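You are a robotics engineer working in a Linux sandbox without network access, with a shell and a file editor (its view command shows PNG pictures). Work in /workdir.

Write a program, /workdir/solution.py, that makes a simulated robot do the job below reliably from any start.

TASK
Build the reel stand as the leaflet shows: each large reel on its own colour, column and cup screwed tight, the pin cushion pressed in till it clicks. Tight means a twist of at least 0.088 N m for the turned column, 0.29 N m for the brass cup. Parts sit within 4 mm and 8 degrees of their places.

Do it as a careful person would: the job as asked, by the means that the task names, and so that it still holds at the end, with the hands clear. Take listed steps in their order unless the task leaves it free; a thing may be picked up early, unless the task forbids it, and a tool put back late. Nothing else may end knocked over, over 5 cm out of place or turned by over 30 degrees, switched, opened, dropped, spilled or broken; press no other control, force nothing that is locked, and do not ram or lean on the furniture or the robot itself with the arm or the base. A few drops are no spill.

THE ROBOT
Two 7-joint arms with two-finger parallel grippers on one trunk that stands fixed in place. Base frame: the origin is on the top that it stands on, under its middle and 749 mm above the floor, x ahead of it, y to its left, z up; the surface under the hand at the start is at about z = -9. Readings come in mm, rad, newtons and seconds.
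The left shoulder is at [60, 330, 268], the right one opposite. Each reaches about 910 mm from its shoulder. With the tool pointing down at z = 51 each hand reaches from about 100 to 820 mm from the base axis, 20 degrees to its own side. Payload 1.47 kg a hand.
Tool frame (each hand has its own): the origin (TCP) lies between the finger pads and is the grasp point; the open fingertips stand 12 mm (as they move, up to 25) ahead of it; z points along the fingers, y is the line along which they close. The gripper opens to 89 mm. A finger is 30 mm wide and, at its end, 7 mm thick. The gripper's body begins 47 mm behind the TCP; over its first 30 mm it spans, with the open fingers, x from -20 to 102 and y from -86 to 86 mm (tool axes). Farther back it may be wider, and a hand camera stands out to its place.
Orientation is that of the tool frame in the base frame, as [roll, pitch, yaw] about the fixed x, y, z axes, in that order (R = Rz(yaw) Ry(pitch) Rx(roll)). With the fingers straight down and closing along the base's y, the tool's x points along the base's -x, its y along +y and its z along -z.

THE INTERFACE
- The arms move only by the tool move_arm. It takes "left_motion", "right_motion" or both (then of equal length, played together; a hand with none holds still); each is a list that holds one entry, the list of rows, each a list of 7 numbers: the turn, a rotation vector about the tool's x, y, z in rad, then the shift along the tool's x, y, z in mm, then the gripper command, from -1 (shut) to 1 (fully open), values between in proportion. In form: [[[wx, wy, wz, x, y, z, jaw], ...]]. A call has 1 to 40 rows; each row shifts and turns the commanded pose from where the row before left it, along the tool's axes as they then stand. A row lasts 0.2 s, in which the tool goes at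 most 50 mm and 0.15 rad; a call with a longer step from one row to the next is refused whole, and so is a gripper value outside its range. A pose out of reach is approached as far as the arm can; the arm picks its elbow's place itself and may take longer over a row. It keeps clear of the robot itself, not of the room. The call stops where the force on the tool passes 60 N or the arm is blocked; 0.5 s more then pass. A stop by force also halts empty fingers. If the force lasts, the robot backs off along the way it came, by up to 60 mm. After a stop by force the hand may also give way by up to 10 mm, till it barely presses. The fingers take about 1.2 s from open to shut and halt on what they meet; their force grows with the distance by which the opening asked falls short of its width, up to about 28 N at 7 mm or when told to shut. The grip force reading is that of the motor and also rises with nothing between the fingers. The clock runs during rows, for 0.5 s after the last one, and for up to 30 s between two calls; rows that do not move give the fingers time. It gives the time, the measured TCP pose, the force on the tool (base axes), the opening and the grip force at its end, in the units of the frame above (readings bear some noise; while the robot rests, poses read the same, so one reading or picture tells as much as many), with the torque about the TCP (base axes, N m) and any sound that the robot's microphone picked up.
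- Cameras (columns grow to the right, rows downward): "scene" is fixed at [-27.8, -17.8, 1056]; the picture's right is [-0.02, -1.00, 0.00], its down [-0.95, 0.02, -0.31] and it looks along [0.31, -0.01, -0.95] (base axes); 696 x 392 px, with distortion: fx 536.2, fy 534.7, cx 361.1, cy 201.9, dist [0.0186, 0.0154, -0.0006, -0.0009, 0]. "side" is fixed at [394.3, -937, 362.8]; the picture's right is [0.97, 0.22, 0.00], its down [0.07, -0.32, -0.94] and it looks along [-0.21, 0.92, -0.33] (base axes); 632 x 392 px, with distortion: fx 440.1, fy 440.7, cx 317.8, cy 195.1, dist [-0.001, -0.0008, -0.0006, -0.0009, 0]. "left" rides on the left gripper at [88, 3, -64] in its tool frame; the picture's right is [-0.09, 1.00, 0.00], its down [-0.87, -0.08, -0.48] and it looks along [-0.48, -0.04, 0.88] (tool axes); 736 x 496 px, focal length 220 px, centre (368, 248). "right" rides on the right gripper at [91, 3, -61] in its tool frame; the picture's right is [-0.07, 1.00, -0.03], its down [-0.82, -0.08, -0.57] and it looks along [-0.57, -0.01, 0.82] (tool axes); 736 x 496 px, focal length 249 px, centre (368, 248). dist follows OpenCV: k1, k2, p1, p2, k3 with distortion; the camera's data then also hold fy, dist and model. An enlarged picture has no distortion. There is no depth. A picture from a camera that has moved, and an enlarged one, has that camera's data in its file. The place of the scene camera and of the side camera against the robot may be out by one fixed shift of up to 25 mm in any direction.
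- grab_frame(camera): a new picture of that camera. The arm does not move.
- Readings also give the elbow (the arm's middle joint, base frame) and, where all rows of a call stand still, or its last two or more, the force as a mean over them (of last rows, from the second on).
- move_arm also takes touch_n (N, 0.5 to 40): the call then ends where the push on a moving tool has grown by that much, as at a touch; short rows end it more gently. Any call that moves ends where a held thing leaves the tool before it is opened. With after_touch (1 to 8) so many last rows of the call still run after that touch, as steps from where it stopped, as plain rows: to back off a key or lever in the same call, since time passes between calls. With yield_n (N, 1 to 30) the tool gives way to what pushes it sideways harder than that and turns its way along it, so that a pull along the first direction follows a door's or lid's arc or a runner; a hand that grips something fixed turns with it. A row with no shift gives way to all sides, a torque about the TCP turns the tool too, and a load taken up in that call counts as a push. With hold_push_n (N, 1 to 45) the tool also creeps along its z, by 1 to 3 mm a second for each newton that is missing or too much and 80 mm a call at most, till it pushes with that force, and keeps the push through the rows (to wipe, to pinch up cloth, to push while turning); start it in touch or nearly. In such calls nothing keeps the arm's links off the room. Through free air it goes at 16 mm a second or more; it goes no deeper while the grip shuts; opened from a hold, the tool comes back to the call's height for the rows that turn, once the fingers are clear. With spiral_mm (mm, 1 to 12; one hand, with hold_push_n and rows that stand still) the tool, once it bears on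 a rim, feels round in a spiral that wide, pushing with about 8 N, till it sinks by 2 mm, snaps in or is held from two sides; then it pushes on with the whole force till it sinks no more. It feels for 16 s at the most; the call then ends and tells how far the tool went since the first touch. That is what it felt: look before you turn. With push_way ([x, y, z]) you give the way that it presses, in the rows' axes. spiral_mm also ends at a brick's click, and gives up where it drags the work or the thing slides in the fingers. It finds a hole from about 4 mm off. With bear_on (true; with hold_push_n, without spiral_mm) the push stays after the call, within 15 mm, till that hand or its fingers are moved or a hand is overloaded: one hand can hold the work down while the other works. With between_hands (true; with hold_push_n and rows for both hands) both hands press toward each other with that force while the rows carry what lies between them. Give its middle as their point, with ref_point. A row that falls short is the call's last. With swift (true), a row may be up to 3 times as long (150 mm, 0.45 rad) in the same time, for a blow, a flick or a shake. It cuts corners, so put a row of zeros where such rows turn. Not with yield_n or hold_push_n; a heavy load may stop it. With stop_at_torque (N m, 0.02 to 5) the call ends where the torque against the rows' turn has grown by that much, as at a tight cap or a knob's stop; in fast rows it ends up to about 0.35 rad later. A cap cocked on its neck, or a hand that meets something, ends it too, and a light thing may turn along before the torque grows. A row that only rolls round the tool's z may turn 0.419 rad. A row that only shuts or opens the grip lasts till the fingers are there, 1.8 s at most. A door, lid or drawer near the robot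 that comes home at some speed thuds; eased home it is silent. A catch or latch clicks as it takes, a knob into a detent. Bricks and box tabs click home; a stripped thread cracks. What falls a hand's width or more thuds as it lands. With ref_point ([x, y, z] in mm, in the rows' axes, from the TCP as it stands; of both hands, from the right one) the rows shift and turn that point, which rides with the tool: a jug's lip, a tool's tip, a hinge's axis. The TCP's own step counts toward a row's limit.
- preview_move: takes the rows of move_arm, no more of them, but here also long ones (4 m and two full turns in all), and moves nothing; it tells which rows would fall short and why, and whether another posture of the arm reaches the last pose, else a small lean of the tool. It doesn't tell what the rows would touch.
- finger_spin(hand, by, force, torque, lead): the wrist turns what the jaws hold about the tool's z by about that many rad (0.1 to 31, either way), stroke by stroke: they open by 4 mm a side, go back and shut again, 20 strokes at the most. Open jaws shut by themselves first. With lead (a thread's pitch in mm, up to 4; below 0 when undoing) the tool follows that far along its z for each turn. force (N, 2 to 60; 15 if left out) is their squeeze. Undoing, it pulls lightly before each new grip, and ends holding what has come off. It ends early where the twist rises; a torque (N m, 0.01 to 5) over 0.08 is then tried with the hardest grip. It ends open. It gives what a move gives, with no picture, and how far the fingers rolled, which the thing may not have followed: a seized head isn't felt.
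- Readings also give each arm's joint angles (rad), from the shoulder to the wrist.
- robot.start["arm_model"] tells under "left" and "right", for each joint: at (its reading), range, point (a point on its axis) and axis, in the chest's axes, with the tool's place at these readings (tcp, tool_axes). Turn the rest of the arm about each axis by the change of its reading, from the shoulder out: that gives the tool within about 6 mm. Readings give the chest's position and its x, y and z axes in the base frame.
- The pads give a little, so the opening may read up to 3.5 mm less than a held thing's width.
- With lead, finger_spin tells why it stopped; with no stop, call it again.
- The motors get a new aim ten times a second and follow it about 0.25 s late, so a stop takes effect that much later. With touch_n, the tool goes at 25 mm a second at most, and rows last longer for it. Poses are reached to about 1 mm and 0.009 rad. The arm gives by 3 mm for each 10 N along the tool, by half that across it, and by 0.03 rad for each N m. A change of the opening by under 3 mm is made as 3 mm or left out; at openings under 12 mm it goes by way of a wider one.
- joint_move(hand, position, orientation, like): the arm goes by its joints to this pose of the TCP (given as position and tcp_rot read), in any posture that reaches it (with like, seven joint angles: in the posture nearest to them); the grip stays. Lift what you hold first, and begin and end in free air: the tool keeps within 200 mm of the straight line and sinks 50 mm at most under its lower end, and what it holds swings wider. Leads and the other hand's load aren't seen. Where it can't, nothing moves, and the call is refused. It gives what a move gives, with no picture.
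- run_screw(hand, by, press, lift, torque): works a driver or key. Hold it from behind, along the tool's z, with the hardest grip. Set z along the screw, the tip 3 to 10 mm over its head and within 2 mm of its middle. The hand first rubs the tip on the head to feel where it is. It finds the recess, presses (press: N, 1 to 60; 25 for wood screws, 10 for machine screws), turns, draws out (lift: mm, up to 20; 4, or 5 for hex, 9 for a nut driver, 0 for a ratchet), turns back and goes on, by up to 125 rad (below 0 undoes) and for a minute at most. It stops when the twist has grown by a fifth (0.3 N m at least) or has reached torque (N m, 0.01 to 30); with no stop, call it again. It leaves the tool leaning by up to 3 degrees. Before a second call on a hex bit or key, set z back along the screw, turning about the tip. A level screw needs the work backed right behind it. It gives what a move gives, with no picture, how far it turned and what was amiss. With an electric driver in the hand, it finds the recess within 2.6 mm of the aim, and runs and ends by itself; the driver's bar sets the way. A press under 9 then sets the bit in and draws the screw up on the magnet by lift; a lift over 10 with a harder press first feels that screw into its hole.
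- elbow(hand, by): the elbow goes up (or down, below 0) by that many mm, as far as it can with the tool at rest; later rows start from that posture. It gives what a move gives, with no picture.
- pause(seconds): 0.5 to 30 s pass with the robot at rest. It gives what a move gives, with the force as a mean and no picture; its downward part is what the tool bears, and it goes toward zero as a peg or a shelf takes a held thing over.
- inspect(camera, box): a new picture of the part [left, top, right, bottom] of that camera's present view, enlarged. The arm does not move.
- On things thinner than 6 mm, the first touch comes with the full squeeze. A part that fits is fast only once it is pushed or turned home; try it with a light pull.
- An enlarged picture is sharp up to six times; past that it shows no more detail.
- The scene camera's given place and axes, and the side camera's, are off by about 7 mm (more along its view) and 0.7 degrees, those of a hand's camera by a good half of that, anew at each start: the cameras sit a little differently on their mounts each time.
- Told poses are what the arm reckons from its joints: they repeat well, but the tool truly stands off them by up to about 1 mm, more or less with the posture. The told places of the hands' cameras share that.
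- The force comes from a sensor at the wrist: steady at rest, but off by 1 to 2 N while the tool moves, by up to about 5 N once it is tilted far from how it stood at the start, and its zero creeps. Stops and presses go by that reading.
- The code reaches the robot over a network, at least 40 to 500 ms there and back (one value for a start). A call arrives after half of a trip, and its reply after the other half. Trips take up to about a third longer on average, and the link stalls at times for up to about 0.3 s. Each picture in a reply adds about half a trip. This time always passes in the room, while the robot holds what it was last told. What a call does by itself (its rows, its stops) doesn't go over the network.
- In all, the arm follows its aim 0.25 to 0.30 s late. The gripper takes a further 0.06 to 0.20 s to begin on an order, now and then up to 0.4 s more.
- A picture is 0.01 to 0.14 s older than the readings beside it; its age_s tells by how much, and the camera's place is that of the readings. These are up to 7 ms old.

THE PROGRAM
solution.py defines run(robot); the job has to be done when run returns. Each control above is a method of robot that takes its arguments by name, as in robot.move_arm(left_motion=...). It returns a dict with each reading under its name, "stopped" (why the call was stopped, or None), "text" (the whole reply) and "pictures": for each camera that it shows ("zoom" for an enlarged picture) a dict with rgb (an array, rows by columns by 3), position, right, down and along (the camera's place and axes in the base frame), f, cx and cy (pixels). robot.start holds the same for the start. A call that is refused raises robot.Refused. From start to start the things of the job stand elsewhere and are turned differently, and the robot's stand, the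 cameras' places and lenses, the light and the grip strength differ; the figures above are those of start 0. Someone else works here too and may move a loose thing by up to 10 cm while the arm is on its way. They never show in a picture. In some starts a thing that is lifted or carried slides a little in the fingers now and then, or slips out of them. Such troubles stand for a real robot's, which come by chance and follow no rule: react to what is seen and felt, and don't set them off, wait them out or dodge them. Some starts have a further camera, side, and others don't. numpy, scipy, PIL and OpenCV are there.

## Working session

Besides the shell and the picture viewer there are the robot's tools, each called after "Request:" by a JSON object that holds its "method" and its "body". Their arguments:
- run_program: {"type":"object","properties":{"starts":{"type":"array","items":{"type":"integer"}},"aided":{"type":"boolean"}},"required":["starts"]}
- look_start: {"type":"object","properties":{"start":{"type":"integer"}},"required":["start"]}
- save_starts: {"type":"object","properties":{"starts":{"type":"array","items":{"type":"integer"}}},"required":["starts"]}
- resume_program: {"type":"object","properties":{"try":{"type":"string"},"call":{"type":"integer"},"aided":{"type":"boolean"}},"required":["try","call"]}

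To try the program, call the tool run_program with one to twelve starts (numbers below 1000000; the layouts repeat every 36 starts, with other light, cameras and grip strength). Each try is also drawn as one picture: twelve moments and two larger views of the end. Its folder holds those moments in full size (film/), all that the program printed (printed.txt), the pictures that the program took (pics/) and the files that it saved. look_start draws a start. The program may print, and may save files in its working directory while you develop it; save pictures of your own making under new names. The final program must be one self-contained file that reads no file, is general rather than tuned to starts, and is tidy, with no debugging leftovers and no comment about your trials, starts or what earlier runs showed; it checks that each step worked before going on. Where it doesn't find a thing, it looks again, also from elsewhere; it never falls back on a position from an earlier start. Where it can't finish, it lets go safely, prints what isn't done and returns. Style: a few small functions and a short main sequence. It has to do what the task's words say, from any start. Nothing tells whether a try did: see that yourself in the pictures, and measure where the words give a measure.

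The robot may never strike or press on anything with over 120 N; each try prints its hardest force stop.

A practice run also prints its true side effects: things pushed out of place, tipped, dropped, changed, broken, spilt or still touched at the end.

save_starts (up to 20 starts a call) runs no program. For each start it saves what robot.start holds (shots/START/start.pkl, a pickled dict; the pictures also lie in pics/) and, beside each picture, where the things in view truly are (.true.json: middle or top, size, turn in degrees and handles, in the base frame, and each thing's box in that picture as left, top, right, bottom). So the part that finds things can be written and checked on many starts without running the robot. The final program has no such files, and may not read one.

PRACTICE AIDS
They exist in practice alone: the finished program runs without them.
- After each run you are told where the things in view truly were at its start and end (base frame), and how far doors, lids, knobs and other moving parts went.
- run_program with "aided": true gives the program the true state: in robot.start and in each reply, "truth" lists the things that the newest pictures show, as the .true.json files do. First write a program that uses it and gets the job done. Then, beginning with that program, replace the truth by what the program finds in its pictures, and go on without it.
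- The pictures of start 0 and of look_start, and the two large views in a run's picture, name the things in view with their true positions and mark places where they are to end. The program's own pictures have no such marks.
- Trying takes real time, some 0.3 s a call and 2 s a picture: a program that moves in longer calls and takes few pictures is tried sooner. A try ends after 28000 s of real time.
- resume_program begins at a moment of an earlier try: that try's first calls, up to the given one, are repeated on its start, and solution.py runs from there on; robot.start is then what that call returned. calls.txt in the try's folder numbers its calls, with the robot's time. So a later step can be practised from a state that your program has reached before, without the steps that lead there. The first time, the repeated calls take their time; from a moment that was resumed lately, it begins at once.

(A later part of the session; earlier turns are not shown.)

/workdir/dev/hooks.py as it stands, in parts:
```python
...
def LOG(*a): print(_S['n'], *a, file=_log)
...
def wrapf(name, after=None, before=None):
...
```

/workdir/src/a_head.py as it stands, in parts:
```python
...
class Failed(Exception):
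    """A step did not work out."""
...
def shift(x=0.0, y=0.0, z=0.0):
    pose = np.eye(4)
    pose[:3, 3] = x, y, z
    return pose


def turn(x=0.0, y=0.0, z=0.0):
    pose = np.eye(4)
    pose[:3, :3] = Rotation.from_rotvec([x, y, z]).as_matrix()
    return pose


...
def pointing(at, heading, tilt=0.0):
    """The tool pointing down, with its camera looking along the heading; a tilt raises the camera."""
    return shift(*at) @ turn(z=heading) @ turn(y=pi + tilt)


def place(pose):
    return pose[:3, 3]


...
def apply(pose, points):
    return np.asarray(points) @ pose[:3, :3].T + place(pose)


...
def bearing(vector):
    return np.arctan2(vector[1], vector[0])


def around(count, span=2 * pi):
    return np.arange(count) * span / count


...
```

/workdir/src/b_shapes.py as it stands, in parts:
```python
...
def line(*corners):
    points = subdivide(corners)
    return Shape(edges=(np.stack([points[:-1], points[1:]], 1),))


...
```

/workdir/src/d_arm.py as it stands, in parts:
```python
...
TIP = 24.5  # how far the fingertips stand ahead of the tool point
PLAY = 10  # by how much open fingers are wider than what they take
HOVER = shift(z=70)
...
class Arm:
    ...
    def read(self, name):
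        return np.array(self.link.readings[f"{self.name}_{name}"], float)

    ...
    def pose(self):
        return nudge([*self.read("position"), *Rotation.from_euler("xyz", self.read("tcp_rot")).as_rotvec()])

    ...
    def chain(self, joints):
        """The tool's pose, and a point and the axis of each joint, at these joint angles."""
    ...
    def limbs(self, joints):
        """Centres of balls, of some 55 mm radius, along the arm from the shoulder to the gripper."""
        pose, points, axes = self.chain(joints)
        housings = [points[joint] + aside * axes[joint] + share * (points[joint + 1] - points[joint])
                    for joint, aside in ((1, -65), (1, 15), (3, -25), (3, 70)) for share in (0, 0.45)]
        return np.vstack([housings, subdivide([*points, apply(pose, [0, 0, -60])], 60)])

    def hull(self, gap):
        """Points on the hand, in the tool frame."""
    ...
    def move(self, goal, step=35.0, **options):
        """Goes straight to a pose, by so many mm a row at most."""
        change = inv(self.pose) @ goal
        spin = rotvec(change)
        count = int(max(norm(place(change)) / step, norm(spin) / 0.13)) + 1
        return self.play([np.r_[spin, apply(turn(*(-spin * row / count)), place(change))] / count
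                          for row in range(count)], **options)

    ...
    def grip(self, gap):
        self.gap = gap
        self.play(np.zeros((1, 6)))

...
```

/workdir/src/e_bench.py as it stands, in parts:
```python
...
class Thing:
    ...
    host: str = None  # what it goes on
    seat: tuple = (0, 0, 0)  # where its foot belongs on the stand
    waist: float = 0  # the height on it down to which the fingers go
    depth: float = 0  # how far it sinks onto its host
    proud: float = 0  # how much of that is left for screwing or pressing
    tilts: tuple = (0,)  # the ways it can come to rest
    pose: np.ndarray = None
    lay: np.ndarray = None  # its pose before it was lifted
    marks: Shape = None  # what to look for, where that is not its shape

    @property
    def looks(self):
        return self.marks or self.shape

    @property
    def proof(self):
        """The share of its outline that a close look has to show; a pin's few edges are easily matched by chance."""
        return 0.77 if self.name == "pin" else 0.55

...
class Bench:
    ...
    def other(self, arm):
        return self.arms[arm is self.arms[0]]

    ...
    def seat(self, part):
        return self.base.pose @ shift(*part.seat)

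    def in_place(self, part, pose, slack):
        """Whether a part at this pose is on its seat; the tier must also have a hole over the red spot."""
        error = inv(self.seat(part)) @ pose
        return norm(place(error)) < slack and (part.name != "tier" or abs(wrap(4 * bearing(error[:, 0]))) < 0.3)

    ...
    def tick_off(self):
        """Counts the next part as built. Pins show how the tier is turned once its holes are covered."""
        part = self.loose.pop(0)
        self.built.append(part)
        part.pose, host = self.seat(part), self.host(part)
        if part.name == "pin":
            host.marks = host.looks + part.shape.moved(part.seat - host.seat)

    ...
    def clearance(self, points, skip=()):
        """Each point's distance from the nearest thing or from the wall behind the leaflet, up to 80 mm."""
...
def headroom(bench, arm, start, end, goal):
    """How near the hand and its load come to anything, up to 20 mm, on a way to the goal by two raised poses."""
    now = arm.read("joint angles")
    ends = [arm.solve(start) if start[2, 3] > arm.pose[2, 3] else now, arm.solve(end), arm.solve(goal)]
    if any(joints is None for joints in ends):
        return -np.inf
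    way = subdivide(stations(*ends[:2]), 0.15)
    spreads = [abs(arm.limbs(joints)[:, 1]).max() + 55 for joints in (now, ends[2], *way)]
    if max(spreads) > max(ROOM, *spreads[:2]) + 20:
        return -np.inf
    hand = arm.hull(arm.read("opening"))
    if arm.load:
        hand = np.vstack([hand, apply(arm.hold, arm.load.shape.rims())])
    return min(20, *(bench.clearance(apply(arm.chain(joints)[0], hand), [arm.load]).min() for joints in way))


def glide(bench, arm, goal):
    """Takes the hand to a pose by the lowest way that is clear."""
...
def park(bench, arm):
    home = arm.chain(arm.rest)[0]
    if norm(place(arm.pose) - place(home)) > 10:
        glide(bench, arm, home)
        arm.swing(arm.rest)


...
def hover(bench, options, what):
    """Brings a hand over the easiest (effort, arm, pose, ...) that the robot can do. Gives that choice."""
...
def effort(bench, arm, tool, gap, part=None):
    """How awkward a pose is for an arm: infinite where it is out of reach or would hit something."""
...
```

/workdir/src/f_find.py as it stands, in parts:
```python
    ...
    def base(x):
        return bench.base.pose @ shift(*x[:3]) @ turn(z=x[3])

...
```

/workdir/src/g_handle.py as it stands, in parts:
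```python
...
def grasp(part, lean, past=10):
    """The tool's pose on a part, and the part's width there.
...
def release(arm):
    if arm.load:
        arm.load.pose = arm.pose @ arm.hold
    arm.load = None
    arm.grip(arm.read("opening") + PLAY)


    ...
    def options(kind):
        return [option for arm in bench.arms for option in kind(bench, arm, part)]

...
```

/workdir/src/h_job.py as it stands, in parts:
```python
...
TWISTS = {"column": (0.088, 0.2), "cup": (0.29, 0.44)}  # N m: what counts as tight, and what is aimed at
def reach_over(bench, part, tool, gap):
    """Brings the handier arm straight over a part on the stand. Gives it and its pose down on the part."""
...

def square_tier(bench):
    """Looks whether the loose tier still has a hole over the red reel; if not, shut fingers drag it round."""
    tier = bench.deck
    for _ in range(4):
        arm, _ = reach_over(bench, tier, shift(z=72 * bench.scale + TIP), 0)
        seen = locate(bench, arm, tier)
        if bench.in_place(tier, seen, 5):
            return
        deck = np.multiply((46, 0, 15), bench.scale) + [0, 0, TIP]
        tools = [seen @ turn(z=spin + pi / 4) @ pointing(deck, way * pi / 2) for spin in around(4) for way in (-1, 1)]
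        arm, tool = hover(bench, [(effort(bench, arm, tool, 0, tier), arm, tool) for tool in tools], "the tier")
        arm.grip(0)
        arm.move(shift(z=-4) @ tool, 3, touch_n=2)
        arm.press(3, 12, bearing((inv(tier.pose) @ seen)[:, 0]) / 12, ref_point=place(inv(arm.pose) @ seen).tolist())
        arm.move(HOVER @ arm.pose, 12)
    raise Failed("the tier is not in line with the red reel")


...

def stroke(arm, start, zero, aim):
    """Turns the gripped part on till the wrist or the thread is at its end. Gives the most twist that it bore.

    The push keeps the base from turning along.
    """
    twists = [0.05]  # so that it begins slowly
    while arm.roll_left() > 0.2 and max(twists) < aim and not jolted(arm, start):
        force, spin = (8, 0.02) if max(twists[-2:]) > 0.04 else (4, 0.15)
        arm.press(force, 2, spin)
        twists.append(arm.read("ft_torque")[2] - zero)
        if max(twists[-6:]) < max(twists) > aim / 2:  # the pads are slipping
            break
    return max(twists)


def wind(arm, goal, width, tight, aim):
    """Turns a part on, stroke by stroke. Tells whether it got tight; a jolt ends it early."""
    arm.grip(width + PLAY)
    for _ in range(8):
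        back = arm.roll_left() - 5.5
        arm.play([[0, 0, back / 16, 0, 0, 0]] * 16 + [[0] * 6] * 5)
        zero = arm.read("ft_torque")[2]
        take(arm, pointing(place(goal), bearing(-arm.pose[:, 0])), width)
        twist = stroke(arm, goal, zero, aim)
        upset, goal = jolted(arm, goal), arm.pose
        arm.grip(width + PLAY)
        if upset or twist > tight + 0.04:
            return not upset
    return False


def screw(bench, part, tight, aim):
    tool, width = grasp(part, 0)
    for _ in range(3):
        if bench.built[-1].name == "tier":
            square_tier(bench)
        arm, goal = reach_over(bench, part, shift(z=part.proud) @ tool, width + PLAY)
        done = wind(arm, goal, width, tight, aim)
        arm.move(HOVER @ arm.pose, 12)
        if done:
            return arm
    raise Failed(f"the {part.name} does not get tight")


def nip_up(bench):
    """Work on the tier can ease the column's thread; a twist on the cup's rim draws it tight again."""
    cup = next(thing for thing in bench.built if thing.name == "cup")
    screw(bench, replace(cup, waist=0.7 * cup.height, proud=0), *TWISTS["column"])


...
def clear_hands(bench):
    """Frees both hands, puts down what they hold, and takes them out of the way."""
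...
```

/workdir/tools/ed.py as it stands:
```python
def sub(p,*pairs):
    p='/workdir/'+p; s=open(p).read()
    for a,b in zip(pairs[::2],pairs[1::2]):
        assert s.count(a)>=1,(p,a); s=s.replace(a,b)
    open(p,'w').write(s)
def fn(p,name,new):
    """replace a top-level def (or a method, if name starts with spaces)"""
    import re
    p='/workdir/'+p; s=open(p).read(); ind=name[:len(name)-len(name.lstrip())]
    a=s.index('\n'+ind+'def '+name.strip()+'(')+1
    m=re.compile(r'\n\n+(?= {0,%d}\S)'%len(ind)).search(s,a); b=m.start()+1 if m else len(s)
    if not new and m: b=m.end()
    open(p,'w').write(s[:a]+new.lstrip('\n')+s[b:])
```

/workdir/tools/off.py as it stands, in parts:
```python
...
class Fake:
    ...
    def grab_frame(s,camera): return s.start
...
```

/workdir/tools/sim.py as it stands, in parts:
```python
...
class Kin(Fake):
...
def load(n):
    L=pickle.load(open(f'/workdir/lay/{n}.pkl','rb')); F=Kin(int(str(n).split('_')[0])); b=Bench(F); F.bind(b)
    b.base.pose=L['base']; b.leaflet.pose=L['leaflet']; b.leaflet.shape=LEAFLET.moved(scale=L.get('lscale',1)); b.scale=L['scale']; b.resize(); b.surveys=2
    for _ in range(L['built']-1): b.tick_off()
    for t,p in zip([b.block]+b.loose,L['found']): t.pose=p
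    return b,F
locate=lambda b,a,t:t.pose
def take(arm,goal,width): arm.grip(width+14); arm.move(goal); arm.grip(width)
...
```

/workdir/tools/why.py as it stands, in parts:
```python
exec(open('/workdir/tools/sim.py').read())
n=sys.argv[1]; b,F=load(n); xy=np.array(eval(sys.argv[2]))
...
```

```bash
cd /workdir; cp -r src /tmp/src_bak55; python3 - <<'EOF'
exec(open('/workdir/tools/ed.py').read())
fn('src/h_job.py','square_tier','''def ease_cup(bench, cup, seen):
    """Turns the cup back while the other hand bears on the tier, so that the column does not come undone instead."""
    (tool, width), options = grasp(cup, 0), []
    for arm, spin, aside in product(bench.arms, around(4), (0.5, pi / 4, 1.07)):
        spoke = seen @ turn(z=spin + aside)
        prop = spoke @ pointing(np.multiply((49, 0, 15), bench.scale), pi, -0.85) @ shift(-15, 0, -TIP)
        goal = pointing(place(bench.seat(cup) @ tool), bearing(spoke[:, 0]) - 0.5)
        cost = effort(bench, arm, goal, width + PLAY, cup) + effort(bench, bench.other(arm), prop, 0, bench.deck)
        options.append((cost + 10 * arm.side * spoke[1, 0], arm, goal, prop))
    arm, goal, prop = hover(bench, options, "the cup")
    helper = bench.other(arm)
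    glide(bench, helper, prop @ shift(z=-90))
    helper.grip(0)
    take(arm, goal, width)
    helper.move(shift(z=6) @ prop, 12)
    helper.move(shift(z=-6) @ prop, 2, touch_n=3)
    helper.press(35, 10, bear_on=True)
    arm.press(4, 16, -1 / 16)
    cup.fast = False
    helper.move(shift(z=6) @ prop, 4)
    helper.move(prop @ shift(z=-90), 12)
    arm.grip(width + PLAY)
    park(bench, helper)
    arm.move(HOVER @ arm.pose, 12)


def drag_tier(bench, seen):
    """Shut fingers drag the loose tier round into line."""
    tier, deck = bench.deck, np.multiply((46, 0, 15), bench.scale) + [0, 0, TIP]
    tools = [seen @ turn(z=spin + pi / 4) @ pointing(deck, way * pi / 2) for spin in around(4) for way in (-1, 1)]
    arm, tool = hover(bench, [(effort(bench, arm, tool, 0, tier), arm, tool)
                              for arm in bench.arms for tool in tools], "the tier")
    arm.grip(0)
    arm.move(shift(z=-4) @ tool, 3, touch_n=2)
    arm.press(3, 12, bearing((inv(tier.pose) @ seen)[:, 0]) / 12, ref_point=place(inv(arm.pose) @ seen).tolist())
    arm.move(HOVER @ arm.pose, 12)


def square_tier(bench, cup):
    """Looks whether the tier under the cup still has a hole over the red reel; if not, sets it right."""
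    for _ in range(5):
        arm, _ = reach_over(bench, bench.deck, shift(z=72 * bench.scale + TIP), 0)
        seen = locate(bench, arm, bench.deck)
        if bench.in_place(bench.deck, seen, 5):
            return arm
        if cup.fast:
            ease_cup(bench, cup, seen)
        else:
            drag_tier(bench, seen)
    raise Failed("the tier is not in line with the red reel")
''')
fn('src/h_job.py','screw','''def screw(bench, part, tight, aim):
    """Screws a part tight. The cup may drag the tier round as it clamps it, and then has to be done anew."""
    (tool, width), clamps = grasp(part, 0), bench.built[-1].name == "tier"
    for _ in range(4):
        if clamps:
            square_tier(bench, part)
        arm, goal = reach_over(bench, part, shift(z=part.proud) @ tool, width + PLAY)
        part.fast = wind(arm, goal, width, tight, aim)
        arm.move(HOVER @ arm.pose, 12)
        if clamps:
            arm = square_tier(bench, part)
        if part.fast:
            return arm
    raise Failed(f"the {part.name} does not get tight")
''')
sub('src/h_job.py','def stroke(arm, start, zero, aim):','def stroke(arm, start, zero, tight, aim):',
 'twists = [0.05]  #','twists = [0.6 * tight]  #',
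 'if max(twists[-2:]) > 0.04 else','if max(twists[-2:]) > 0.45 * tight else',
 'stroke(arm, goal, zero, aim)','stroke(arm, goal, zero, tight, aim)')
sub('src/e_bench.py','''    marks: Shape = None  # what to look for, where that is not its shape
''','''    marks: Shape = None  # what to look for, where that is not its shape
    fast: bool = False  # whether it is screwed tight
''')
EOF
tools/mk; cat > /tmp/ease_sim.py <<'EOF'
import sys; sys.argv=['x']+sys.argv[1:]
exec(open('/workdir/tools/sim.py').read())
for n in sys.argv[1:]:
    b,F=load(n); out=[]
    for arm in b.arms: arm.move(shift(min(0,420-arm.pose[0,3]),0,max(0,410-arm.pose[2,3]))@arm.pose)
    clear_hands(b)
    while b.loose[0].name!='cup': b.tick_off()
    cup=b.loose[0]; cup.pose=b.seat(cup); gaps=[]; rec=[]
    _at=Kin.at
    def at(a,j,gap=None):
        o=b.other(a); T=a.chain(j)[0]; ha=apply(T,a.hull(a.read('opening'))); ho=apply(o.pose,o.hull(o.read('opening'))); la=a.limbs(j); lo=o.limbs(o.read('joint angles'))
        gaps.append((cdist(ha,ho).min(),cdist(la,lo).min()-110,min(cdist(ha,lo).min(),cdist(ho,la).min())-55,b.clearance(ha,[cup,b.deck]).min()))
        return _at(F,a,j,gap)
    F.at=at
    _p=Arm.press
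    def press(self,f,*a,**k):
        rec.append((self.name[0],self.read('joint angles').round(1).tolist())); return _p(self,f,*a,**k)
    Arm.press=press
    try: ease_cup(b,cup,b.deck.pose@turn(z=-0.15)); r='ok'
    except Exception as e: r=repr(e)
    Arm.press=_p
    print(n,place(b.base.pose)[:2].round(),r,np.min(gaps,0).round() if gaps else '',rec[:1], rec[1][1][6] if len(rec)>1 else '',flush=True)
EOF
export OMP_NUM_THREADS=1 OPENBLAS_NUM_THREADS=1; ls lay | grep -v _ | sed 's/.pkl//' | xargs -P2 -n6 python3 /tmp/ease_sim.py 2>&1 | sort -n
```

```text
1509 /workdir/solution.py
0 [266.  66.] ok [ 4.  4. 15. 20.] [('r', [-0.3, -0.4, 1.0, 2.7, 1.7, 0.9, 0.9])] 1.6
1 [262.  64.] ok [26. -0. 15. 18.] [('r', [-0.2, -0.0, 0.8, 2.6, 1.3, 0.9, 0.8])] 1.9
2 [378. 119.] ok [25. -2. 13. 18.] [('r', [0.5, 0.4, 0.1, 2.0, 1.0, 1.1, 0.9])] 2.0
3 [309.  -5.] ok [26. -0. 15. 18.] [('r', [-0.1, -0.1, 0.5, 2.6, 1.2, 1.0, 0.7])] 2.2
4 [183. 133.] ok [14.  1. 16. 19.] [('r', [-0.4, -0.2, 1.3, 2.6, 1.5, 0.9, 0.8])] 1.8
5 [284.  54.] ok [26. -1. 15. 18.] [('l', [-0.1, -0.1, 0.4, 2.7, 1.0, 1.1, 0.7])] -2.7
6 [303.  24.] OutOfReach('the hand has no clear way') [226. 252. 253.  75.] [] 
7 [ 315. -105.] ok [  1. -26. -50.  18.] [('l', [-0.4, -0.5, 1.4, 2.7, 2.1, 0.7, 1.1])] 2.1
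8 [308. -29.] ok [26. -1. 14. 18.] [('r', [-0.1, -0.0, 0.5, 2.5, 1.0, 1.1, 0.7])] 2.5
9 [258.  39.] ok [10. -3. 13. 18.] [('r', [-0.2, -0.3, 0.8, 2.7, 1.5, 1.0, 0.8])] 1.9
10 [314.  69.] ok [ 2. -2.  9. 18.] [('r', [-0.3, -0.1, 1.0, 2.6, 1.7, 0.7, 0.8])] 1.5
11 [304.  23.] ok [  2.  -8. -42.  17.] [('r', [-0.4, -0.6, 1.1, 2.9, 2.0, 1.0, 1.0])] 1.6
12 [278. 112.] ok [17.  4. 19. 20.] [('r', [-0.2, -0.1, 1.0, 2.5, 1.5, 0.8, 0.9])] 1.5
13 [289.  93.] ok [25. -2. 14. 18.] [('l', [-0.1, -0.1, 0.3, 2.6, 0.9, 1.2, 0.6])] -2.6
14 [288. -28.] ok [16.  2. 17. 19.] [('r', [-0.1, -0.3, 0.5, 2.8, 1.3, 1.0, 0.8])] 2.1
15 [348.  56.] ok [13. -1. 14. 18.] [('r', [-0.2, -0.0, 0.7, 2.5, 1.4, 0.8, 0.9])] 1.7
16 [254. -68.] ok [26.  1. 16. 19.] [('l', [-0.2, -0.1, 0.8, 2.6, 1.3, 0.9, 0.8])] 2.9
17 [329.  18.] ok [26.  1. 16. 19.] [('r', [-0.1, -0.0, 0.6, 2.6, 1.3, 0.9, 0.8])] 2.0
18 [245. 176.] ok [20.  1. 16. 19.] [('r', [-0.2, 0.3, 1.2, 2.4, 1.3, 0.5, 1.0])] 1.5
19 [216.  42.] ok [27.  3. 18. 19.] [('l', [-0.1, -0.5, 0.5, 2.9, 1.2, 1.2, 0.7])] -2.9
20 [193. 145.] ok [ 2. -4.  3. 17.] [('l', [-0.2, -0.5, 0.1, 3.0, 0.8, 1.3, 0.6])] -2.4
21 [309. -30.] ok [27.  4. 19. 20.] [('r', [-0.1, -0.1, 0.4, 2.6, 1.1, 1.0, 0.7])] 2.3
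22 [272. -41.] ok [27.  2. 17. 19.] [('r', [-0.2, -0.0, 0.5, 2.5, 0.9, 1.2, 0.6])] 2.7
23 [318.   6.] ok [23. -0. 15. 18.] [('r', [-0.1, -0.1, 0.6, 2.6, 1.3, 0.9, 0.8])] 2.1
24 [269. -90.] ok [  1. -15. -47.  17.] [('l', [-0.3, -0.7, 1.3, 2.8, 2.1, 1.0, 1.1])] 2.3
25 [313.  11.] ok [27.  4. 19. 20.] [('r', [-0.1, -0.1, 0.6, 2.6, 1.2, 1.0, 0.8])] 2.0
26 [295.  87.] ok [25. -2. 13. 18.] [('r', [-0.1, 0.1, 0.8, 2.4, 1.2, 0.8, 0.8])] 1.8
27 [255. 122.] ok [ 5.  2.  3. 19.] [('r', [-0.4, -0.4, 1.3, 2.6, 1.8, 0.9, 0.9])] 1.4
28 [270.  60.] ok [13.  2. 17. 19.] [('r', [-0.2, -0.3, 0.9, 2.7, 1.5, 0.9, 0.8])] 1.7
29 [274.  70.] ok [  2.  -1. -36.  18.] [('r', [-0.3, -0.9, 1.3, 2.9, 2.1, 1.2, 1.2])] 1.4
31 [253.  21.] ok [24. -3. 12. 17.] [('r', [-0.1, -0.1, 0.7, 2.6, 1.2, 1.0, 0.7])] 2.2
32 [278. 171.] ok [ 6. -0. 15. 18.] [('r', [-0.2, 0.3, 1.2, 2.4, 1.4, 0.4, 0.9])] 1.4
33 [271. -73.] ok [  2. -12. -48.  18.] [('l', [-0.3, -0.9, 1.3, 2.9, 2.1, 1.1, 1.2])] 2.3
34 [319. 165.] ok [27.  3. 18. 19.] [('r', [-0.1, 0.3, 1.0, 2.3, 1.2, 0.6, 1.0])] 1.5
35 [296.   9.] ok [26.  0. 16. 19.] [('r', [-0.1, -0.1, 0.6, 2.6, 1.3, 1.0, 0.8])] 2.1
```

```bash
cd /workdir; python3 - <<'EOF'
exec(open('/workdir/tools/ed.py').read())
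fn('src/h_job.py','ease_cup','''def rim(cup):
    """The cup, to be taken by its rim alone where there is little room round it."""
    return replace(cup, waist=0.7 * cup.height, proud=0)


def ease_cup(bench, cup, seen):
    """Turns the cup back while the other hand bears on the tier, so that the column does not come undone instead."""
    (tool, width), options = grasp(rim(cup), 0), []
    for arm, spin, aside in product(bench.arms, around(4), (0.5, pi / 4, 1.07)):
        helper, spoke = bench.other(arm), seen @ turn(z=spin + aside)
        prop = spoke @ pointing(np.multiply((49, 0, 15), bench.scale), pi, -0.9) @ shift(-15, 0, -TIP)
        goal = pointing(place(bench.seat(cup) @ tool), pi + 0.9 * arm.side - 0.5)
        if helper.side * spoke[1, 0] > 0.6:
            cost = effort(bench, arm, goal, width + PLAY, cup) + effort(bench, helper, prop, 0, bench.deck)
            options.append((cost + 5 * abs(spoke[0, 0]), helper, prop, arm, goal))
    helper, prop, arm, goal = hover(bench, options, "the tier")
    helper.grip(0)
    helper.move(shift(z=6) @ prop, 12)
    beside = shift(y=100 * arm.side) @ HOVER @ goal
    glide(bench, arm, beside)
    arm.move(HOVER @ goal)
    take(arm, goal, width)
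    helper.move(shift(z=-6) @ prop, 2, touch_n=3)
    helper.press(35, 10, bear_on=True)
    arm.press(4, 16, -1 / 16)
    cup.fast = False
    helper.move(shift(z=6) @ prop, 4)
    release(arm)
    arm.move(HOVER @ arm.pose, 12)
    arm.move(beside)
    park(bench, arm)
    helper.move(HOVER @ prop, 12)
''')
sub('src/h_job.py','''    screw(bench, replace(cup, waist=0.7 * cup.height, proud=0), *TWISTS["column"])''','''    screw(bench, rim(cup), *TWISTS["column"])''')
EOF
tools/mk; export OMP_NUM_THREADS=1 OPENBLAS_NUM_THREADS=1; ls lay | grep -v _ | sed 's/.pkl//' | xargs -P2 -n6 python3 /tmp/ease_sim.py 2>&1 | sort -n
```

```text
1517 /workdir/solution.py
0 [266.  66.] ok [15. 10. -8. 20.] [('r', [-0.4, -0.4, 1.1, 2.8, 1.7, 1.0, 0.8])] 0.7
1 [262.  64.] ok [17.  6. -9. 18.] [('r', [-0.3, -0.0, 0.9, 2.6, 1.3, 1.0, 0.7])] 0.6
2 [378. 119.] ok [ 15.   4. -12.  18.] [('r', [0.5, 0.4, 0.0, 2.0, 1.1, 1.1, 0.8])] 0.8
3 [309.  -5.] ok [15.  6. -9. 18.] [('r', [-0.3, -0.1, 0.6, 2.6, 1.2, 1.0, 0.7])] 1.0
4 [183. 133.] ok [ 16.   8. -10.  -5.] [('r', [-0.0, -0.3, 1.1, 2.7, 2.0, 0.8, 0.9])] 0.6
5 [284.  54.] ok [ 15.   6. -10.  18.] [('r', [-0.2, 0.1, 0.8, 2.4, 1.0, 1.0, 0.8])] 0.7
6 [303.  24.] ok [23.  7. -2. 19.] [('l', [-0.2, -0.1, 0.6, 2.6, 1.1, 1.1, 0.7])] 2.1
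7 [ 315. -105.] ok [15.  6. -9. 18.] [('r', [-0.2, -0.1, 0.3, 2.7, 1.0, 1.2, 0.6])] 1.7
8 [308. -29.] ok [16.  5. -9. 18.] [('r', [-0.2, 0.0, 0.5, 2.5, 1.0, 1.1, 0.7])] 1.1
9 [258.  39.] ok [ 14.   4. -11.  18.] [('r', [-0.3, -0.3, 0.9, 2.7, 1.5, 1.0, 0.7])] 0.7
10 [314.  69.] ok [ 13.   4. -12.  18.] [('r', [-0.4, -0.1, 1.0, 2.7, 1.7, 0.8, 0.8])] 0.7
11 [304.  23.] ok [ 14.   3. -13.  17.] [('r', [-0.3, -0.2, 0.8, 2.7, 1.6, 0.9, 0.7])] 0.8
12 [278. 112.] ok [16. 10. -7. 20.] [('r', [-0.3, -0.1, 1.1, 2.6, 1.5, 0.8, 0.8])] 0.6
13 [289.  93.] ok [ 15.   5. -10.  18.] [('r', [-0.2, 0.2, 0.9, 2.4, 1.0, 0.9, 0.8])] 0.6
14 [288. -28.] ok [16.  8. -9. 19.] [('r', [-0.3, -0.3, 0.6, 2.8, 1.4, 1.1, 0.7])] 1.1
15 [348.  56.] ok [ 15.   5. -11.  18.] [('r', [-0.3, 0.0, 0.8, 2.5, 1.4, 0.8, 0.8])] 0.9
16 [254. -68.] ok [23.  8. -2. 19.] [('l', [-0.3, -0.0, 0.9, 2.6, 1.3, 1.0, 0.7])] 1.6
17 [329.  18.] ok [15.  8. -9. 19.] [('r', [-0.3, -0.0, 0.7, 2.6, 1.3, 0.9, 0.7])] 0.9
18 [245. 176.] ok [18.  7. -8. 19.] [('r', [-0.1, 0.2, 1.0, 2.4, 1.4, 0.6, 0.9])] 0.5
19 [216.  42.] ok [23.  9. -1. 19.] [('l', [-0.3, -0.5, 0.6, 2.9, 1.3, 1.3, 0.7])] 2.1
20 [193. 145.] ok [ 14.   2. -13.   3.] [('r', [-0.2, 0.3, 1.1, 2.5, 1.2, 0.7, 0.8])] 0.6
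21 [309. -30.] ok [17. 10. -6. 20.] [('r', [-0.2, -0.1, 0.5, 2.6, 1.2, 1.1, 0.7])] 1.1
22 [272. -41.] ok [23.  9. -2. 19.] [('l', [-0.3, -0.1, 0.8, 2.6, 1.4, 1.0, 0.7])] 1.7
23 [318.   6.] ok [ 15.   6. -10.  18.] [('r', [-0.3, -0.1, 0.7, 2.6, 1.3, 1.0, 0.7])] 0.9
24 [269. -90.] ok [19.  2. -8. 17.] [('l', [-0.2, -0.4, 1.2, 2.8, 2.1, 0.8, 0.8])] 1.6
25 [313.  11.] ok [16. 11. -6. 20.] [('r', [-0.3, -0.1, 0.7, 2.6, 1.3, 1.0, 0.7])] 0.9
26 [295.  87.] ok [ 17.   4. -10.  18.] [('r', [-0.2, 0.2, 0.9, 2.4, 1.2, 0.8, 0.8])] 0.7
27 [255. 122.] ok [15.  9. -9. 19.] [('r', [-0.2, -0.2, 1.1, 2.6, 1.8, 0.8, 0.8])] 0.6
28 [270.  60.] ok [16.  9. -8. 19.] [('r', [-0.3, -0.3, 1.0, 2.7, 1.6, 1.0, 0.8])] 0.7
29 [274.  70.] ok [15.  6. -8. 18.] [('r', [-0.2, -0.6, 1.1, 2.8, 2.0, 0.9, 1.0])] 0.7
31 [253.  21.] ok [ 15.   3. -11.  17.] [('r', [-0.3, -0.1, 0.8, 2.6, 1.3, 1.1, 0.7])] 0.8
32 [278. 171.] ok [ 15.   6. -10.  18.] [('r', [-0.1, 0.3, 1.0, 2.4, 1.6, 0.5, 0.8])] 0.5
33 [271. -73.] ok [ 16.   5. -11.  18.] [('r', [-0.3, -0.4, 0.4, 2.9, 1.2, 1.2, 0.7])] 1.3
34 [319. 165.] ok [17. 10. -6. 19.] [('r', [-0.1, 0.3, 0.9, 2.3, 1.2, 0.6, 0.9])] 0.6
35 [296.   9.] ok [16.  7. -8. 19.] [('r', [-0.3, -0.1, 0.7, 2.6, 1.3, 1.0, 0.7])] 0.8
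```

```bash
cd /workdir; sed -i 's/beside = shift(y=100 \* arm.side) @ HOVER @ goal/beside = shift(40, 80 * arm.side) @ HOVER @ goal/' src/h_job.py; cat dev/re302.py; cat src/f_find.py
```

```text
def run(robot):
    b = _S['bench'] = Bench(robot); D = pickle.load(open('/workdir/runs/043_start302/sv1.pkl', 'rb'))
    b.base.pose = D['base']; b.leaflet.pose = D['leaflet']; b.scale = D['scale']; b.resize(); b.surveys = 1
    b.arms[0].mount[:] = D['views'][0]['mount']; b.arms[1].mount[:] = D['views'][-1]['mount']
    for t, p in zip([b.block] + b.loose, D['found']): t.pose = p
    for _ in range(7): b.tick_off()
    cup = b.loose[0]; cup.pose = b.seat(cup); arm = b.arms[1]
    arm.grip(55); arm.move(HOVER @ arm.pose, 12)
    check_seated(b, screw(b, cup, *TWISTS['cup']), cup)


# ---------------------------------------------------------------- finding things

SIZES = np.arange(0.9, 1.11, 0.02)


def overlook(bench):
    """Pictures of the whole table, from other places each time."""
    views, (ahead, aside, _) = [], circle(5, 30)[bench.surveys % 5] * (bench.surveys > 0)
    bench.surveys += 1
    for arm in bench.arms:
        arm.grip(89)
        for x, y, tilt, aim in ((330, 345, 0, 160), (400, 345, 0.35, 460), (400, 110, 0.35, 460), (310, 110, 0, 160)):
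            travel(bench, arm, pointing((x - abs(ahead), arm.side * (y - abs(aside)), 400), pi, tilt))
            views.append(arm.look(BASE, shift(aim, arm.side * y * 1.2), 115))
    return views


def find_stand(bench, views, scales):
    """Finds the stand by its top deck and what stands on that; its x axis is to point at the red spot."""
    chart, deck = Chart(views, (60, -500), (640, 500), 3 if bench.deck is bench.base else 2), bench.deck
    level = shift(z=-5) if deck.pose is None else shift(z=bench.table) @ turn(z=bearing(deck.pose[:, 0]))
    rests = [level @ turn(z=yaw - pi / 5) for yaw in around(24, 2 * pi / 5)]
    _, pose, scale = search_sizes(chart, bench.crown(deck), rests, scales)
    if deck is bench.base:
        reds = [hue(views, apply(pose, (circle(12, 12) + spot) * scale * bench.scale))[0] for spot in SPOTS]
        reds[0] += 0.3 * bench.sized  # the spot known as the red one may be covered by now
        pose = pose @ turn(z=around(5)[np.argmax(reds)])
    bench.set_stand(bench.base, pose)
    return scale


def find_leaflet(bench, views):
    chart = Chart(views, (380, -620), (800, 620), 3)
    rests = [shift(z=bench.table) @ turn(z=yaw) for yaw in np.arange(-0.32, 0.33, 0.02)]
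    _, pose, scale = search_sizes(chart, LEAFLET, rests, SIZES, abs(chart.cells[..., 1]) < 380)
    bench.leaflet.pose = pose * [scale, scale, scale, 1]


def circle_base(bench, arm):
    """Views of the base from several sides, each with the base's pose as seen from the camera."""
    sightings, shape = [], BASE.moved(scale=bench.scale)
    for spin, distance, tilt in ((0, 400, 0), (-1.1, 280, 0), (-2.2, 140, 0), (-1.3, 170, 0.4), (0, 170, -0.3),
                                 (1.3, 170, 0.4), (2.2, 140, 0)):
        pose = bench.base.pose
        tool = pointing(place(pose), arm.outward(place(pose)) + pi + spin, tilt) @ shift(z=-distance - 5)
        if effort(bench, arm, tool, 89) == np.inf:
            continue
        with suppress(OutOfReach):
            travel(bench, arm, tool)
            view = arm.look(shape, pose, 15)
            pose = sweep(view, shape, pose, pose, (15, 15, 0, 0, 0, 0.06))
            pose, quality = fit(view, shape, pose, pose, (9, 9, 9, 0.03, 0.03, 0.1), 8)
            if quality < 0.7:
                raise Failed("the base is not where it was seen")
            sightings.append((view, inv(view.pose) @ pose))
            bench.base.pose = shift(*place(pose)[:2], bench.table) @ turn(z=bearing(pose[:, 0]))
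    return sightings


def calibrate(bench):
    """Finds how the cameras sit on the hands, along with the base's place and size and how the arms disagree."""
    def misses(x):
        spots, mounts = apply(base(x), SPOTS * x[4]), x[8:].reshape(2, 6)
        rays = [unit(apply(inv(view.told @ nudge(mount)), spots + arm.side * x[5:8]))
                - unit(apply(seen, SPOTS * bench.scale))
                for arm, mount, own in zip(bench.arms, mounts, sightings) for view, seen in own]
        return np.r_[400 * np.ravel(rays), 2 * x[5:8], np.ravel(mounts / np.repeat([4, 0.007], 3))]

    def base(x):
        return bench.base.pose @ shift(*x[:3]) @ turn(z=x[3])

    sightings = [circle_base(bench, arm) for arm in bench.arms]
    best = least_squares(misses, np.r_[np.zeros(4), bench.scale, np.zeros(15)], loss="soft_l1", f_scale=0.5)
    if min(map(len, sightings)) < 3 or np.percentile(abs(best.fun), 85) > 1.5:
        raise Failed("the views of the base do not agree")
    bench.base.pose, bench.scale = base(best.x), best.x[4]
    for arm, mount in zip(bench.arms, best.x[8:].reshape(2, 6)):
        arm.mount[:] = nudge(mount)


def resting(thing, tilt):
    """Poses of a thing that rests on a level at this tilt, with its middle over the origin."""
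    pose = turn(y=tilt) @ shift(z=-thing.height / 2)
    points = apply(pose, thing.shape.rims())
    span = 2 * pi if 0 < tilt < pi else {"tier": pi / 2, "block": pi}.get(thing.name, 0)
    yaws = around(int(span * points[:, 0].max() / 3.5) + 1, span)
    return [shift(z=-points[:, 2].min()) @ turn(z=yaw) @ pose for yaw in yaws]


def settle(views, thing, pose):
    """Fits the height, tilt and spin of a thing that lies propped up on another."""
    for reach, view in product((8, 5, 3), facing(views, thing.middle_at(pose))):
        pose, _ = fit(view, thing.shape, pose, pose, (3, 3, 3, 0.05, 0.05, 0.05), reach)
        pose = sweep(view, thing.shape, pose, pose, (0, 0, 0, 0, 0, pi / 4))
    return pose


def guesses(bench, chart, thing, thorough):
    """Where things of this kind may lie; if thorough, in any way, on any flat top, or already on the seat."""
    posts, poses = bench.posts(), [bench.seat(thing)] if thorough and thing.lay is not None else []
    if thing.name == "pin" and bench.block.pose is not None:
        poses += [bench.block.pose @ shift(*slot * bench.scale) for slot in SLOTS]
        if not thorough:
            return poses
    decks = [(DECKS[deck.name] * bench.scale, chart.covered(deck.shape.posts(deck.pose)))
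             for deck in bench.things() if deck.name in DECKS and thorough]
    for tilt, (height, area) in product(thing.tilts if thorough else thing.tilts[:1], [(0, True), *decks]):
        free = area & ~chart.covered(posts[posts[:, 2] > bench.table + height + 1])
        rests = [shift(z=bench.table + height) @ rest for rest in resting(thing, tilt)]
        if 0 < tilt < 0.6:
            poses += [settle(chart.views, thing, pose) for _, pose in search(chart, thing.looks, rests, free)]
        else:
            poses += [pose for _, pose in search(chart, thing.looks, rests, free, 3 if height else 12)]
    return poses


def rate(bench, views, thing, guess):
    """How well the pictures show a thing near a guessed pose, and the pose as fitted."""
    middle, qualities = thing.middle_at(guess), []
    for view in facing(views, middle):
        view.screens = bench.screens(middle, thing)
        if not qualities:
            guess = sweep(view, thing.looks, guess, shift(*middle), (3, 3, 0, 0, 0, 0.06))
        pose, quality = fit(view, thing.looks, guess, shift(*middle), (2, 2, 0, 0, 0, 0.05))
        if quality:
            guess = guess if qualities else pose
            qualities.append(quality)
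    return np.mean(sorted(qualities)[-2:] or [0]) - 0.2 * bench.missed(middle), guess


def rate_unexpected(bench, views, thing, guess):
    """Marks a sighting down for an odd way or place to lie, and for what was already there at first."""
    quality, pose = rate(bench, views, thing, guess)
    if any(one.name == thing.name and norm((one.middle - thing.middle_at(pose))[:2]) < 18 for one in bench.built):
        return 0, pose
    tilted = abs(pose[2, 2] - np.cos(thing.tilts[0])) > 0.2
    raised = thing.middle_at(pose)[2] > bench.table + thing.height / 2 + 10
    if quality > 0.5:
        quality -= 0.6 * max(0, rate(bench, bench.first_views, thing, pose)[0] - quality / 2)
    return quality - 0.1 - 0.08 * tilted - 0.08 * raised, pose


def find_kind(bench, views, chart, group, likely, thorough):
    """Gives the things of one kind the best of the places that were expected or that the chart suggests."""
    kind = group[0]
    rated = [rate(bench, views, kind, guess) for guess in likely]
    rated += [rate_unexpected(bench, views, kind, guess) for guess in guesses(bench, chart, kind, thorough)]
    for thing in group:
        quality, pose = max(rated, key=lambda one: one[0], default=(0, None))
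        if quality > (0.3 if thorough and thing is kind else 0.4):
            thing.pose = pose
            rated = [one for one in rated if norm(kind.middle_at(one[1]) - thing.middle) > 15]


def find_parts(bench, views):
    """Looks for every loose thing; the striking kinds and the next part claim their places first."""
    chart, sought = Chart(views, (-60, -680), (680, 680), 1.5, bench.first_views), bench.loose[0]
    things = [bench.block, *bench.loose]
    expected = [(one.name, one.pose) for one in things if one.pose is not None and not bench.missed(one.middle)]
    expected += [(one.name, one.pose) for one in bench.first_found if bench.missed(one.middle)]
    for thing in things:
        thing.pose = None
    for name in dict.fromkeys(("tier", "block", sought.name, "cup", "cushion", "large reel", "small reel", "pin")):
        group, likely = [thing for thing in things if thing.name == name], [p for n, p in expected if n == name]
        if group:
            find_kind(bench, views, chart, group, likely, name == sought.name and bench.first_views)


def share_out(bench, views):
    """Settles which large reel goes on which spot by colour; of like parts, the easiest goes first."""
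    for name in ("large reel", "pin", "small reel"):
        group = [part for part in bench.loose if part.name == name]
        found = [replace(part) for part in group if part.pose is not None]
        found.sort(key=lambda one: (bench.missed(one.middle), one.pose[2, 2] < 0.9,
                                    norm(one.middle - place(bench.seat(group[0])))))
        pairs = zip(group, found)
        if found and name == "large reel":
            ring = circle(12, 10 * bench.scale)
            spots = [hue(views, apply(bench.seat(part), ring)) for part in group]
            reels = [hue(views, one.middle + ring + [0, 0, one.height / 2]) for one in found]
            pairs = [(group[i], found[j]) for i, j in zip(*linear_sum_assignment(cdist(spots, reels) ** 2))]
        for part in group:
            part.pose = None
        for part, one in pairs:
            part.pose = one.pose


def survey(bench):
    """Takes stock of the table; the first time, it also sizes the base and sets the cameras right."""
    views = overlook(bench)
    if not bench.sized:
        bench.base.pose, bench.scale = None, 1.0
        bench.scale = find_stand(bench, views, SIZES[::2])
        find_leaflet(bench, views)
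        calibrate(bench)
        bench.resize()
    find_stand(bench, views, [1.0])
    quality, pose = rate(bench, views, bench.deck, bench.deck.pose)
    bench.set_stand(bench.deck, pose)
    if quality < 0.5:
        raise Failed("the stand is not to be seen")
    find_leaflet(bench, views)
    find_parts(bench, views)
    share_out(bench, views)
    if not bench.first_views:
        bench.first_views, bench.first_found = views, [replace(thing) for thing in bench.things()]


def locate(bench, arm, thing):
    """A close look at a thing that should be about where it was last seen. Gives its pose."""
    pose, pivot, span, slack = thing.pose, shift(*thing.middle), 10, (2, 2, 0, 0, 0, 0.05)
    view = arm.look(thing.shape, pose, 18)
    view.screens = bench.screens(thing.middle, thing)
    unmoved = fit(view, thing.looks, pose, pivot, slack)
    if thing in (bench.base, bench.deck):
        spin = pi / 5 if thing is bench.base else pi / 4
        pose, span = sweep(view, bench.crown(thing).moved(-thing.seat), pose, pivot, (10, 10, 0, 0, 0, spin)), 4
        view.screens = [(shape, pose @ inv(thing.pose) @ at) for shape, at in view.screens]
    pose = sweep(view, thing.looks, pose, pivot, (span, span, 0, 0, 0, span / 80))
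    pose, quality = max(fit(view, thing.looks, pose, pivot, slack), unmoved, key=lambda found: found[1])
    if quality < thing.proof:
        raise Failed(f"the {thing.name} is not where it was seen")
    return pose
```

```bash
cd /workdir; cat > dev/skew.py <<'EOF'

def YAWS(b, tag):
    if 'truth' in b.link.robot.start:
        _S['n'] += 1
        T = b.link.robot.grab_frame(camera=min(b.arms, key=lambda a: a.pose[2, 3]).name)['truth']
        LOG('YAW', tag, [(t['name'][:4], t['yaw'], t['tilt'], t['centre'][:2] if 'base' in t['name'] else '') for t in T if any(k in t['name'] for k in ('tier', 'base', 'column'))])
_sq = square_tier
def square_tier(b, cup):
    arm = _sq(b, cup)
    if not _S.get('skewed'):
        _S['skewed'] = 1; YAWS(b, 'before'); drag_tier(b, b.deck.pose @ turn(z=0.2))
    return arm
wrapf('ease_cup', lambda r, pre, b, *a: YAWS(b, 'eased'), lambda b, *a: YAWS(b, 'to ease'))
wrapf('drag_tier', lambda r, pre, b, *a: YAWS(b, 'dragged'))
_ap = add_part
def add_part(b, p):
    if p.name == 'pin': YAWS(b, 'end'); raise Failed('enough')
    return _ap(b, p)
EOF
tools/mk dev/hooks.py dev/skew.py
```

```text
1626 /workdir/solution.py
```

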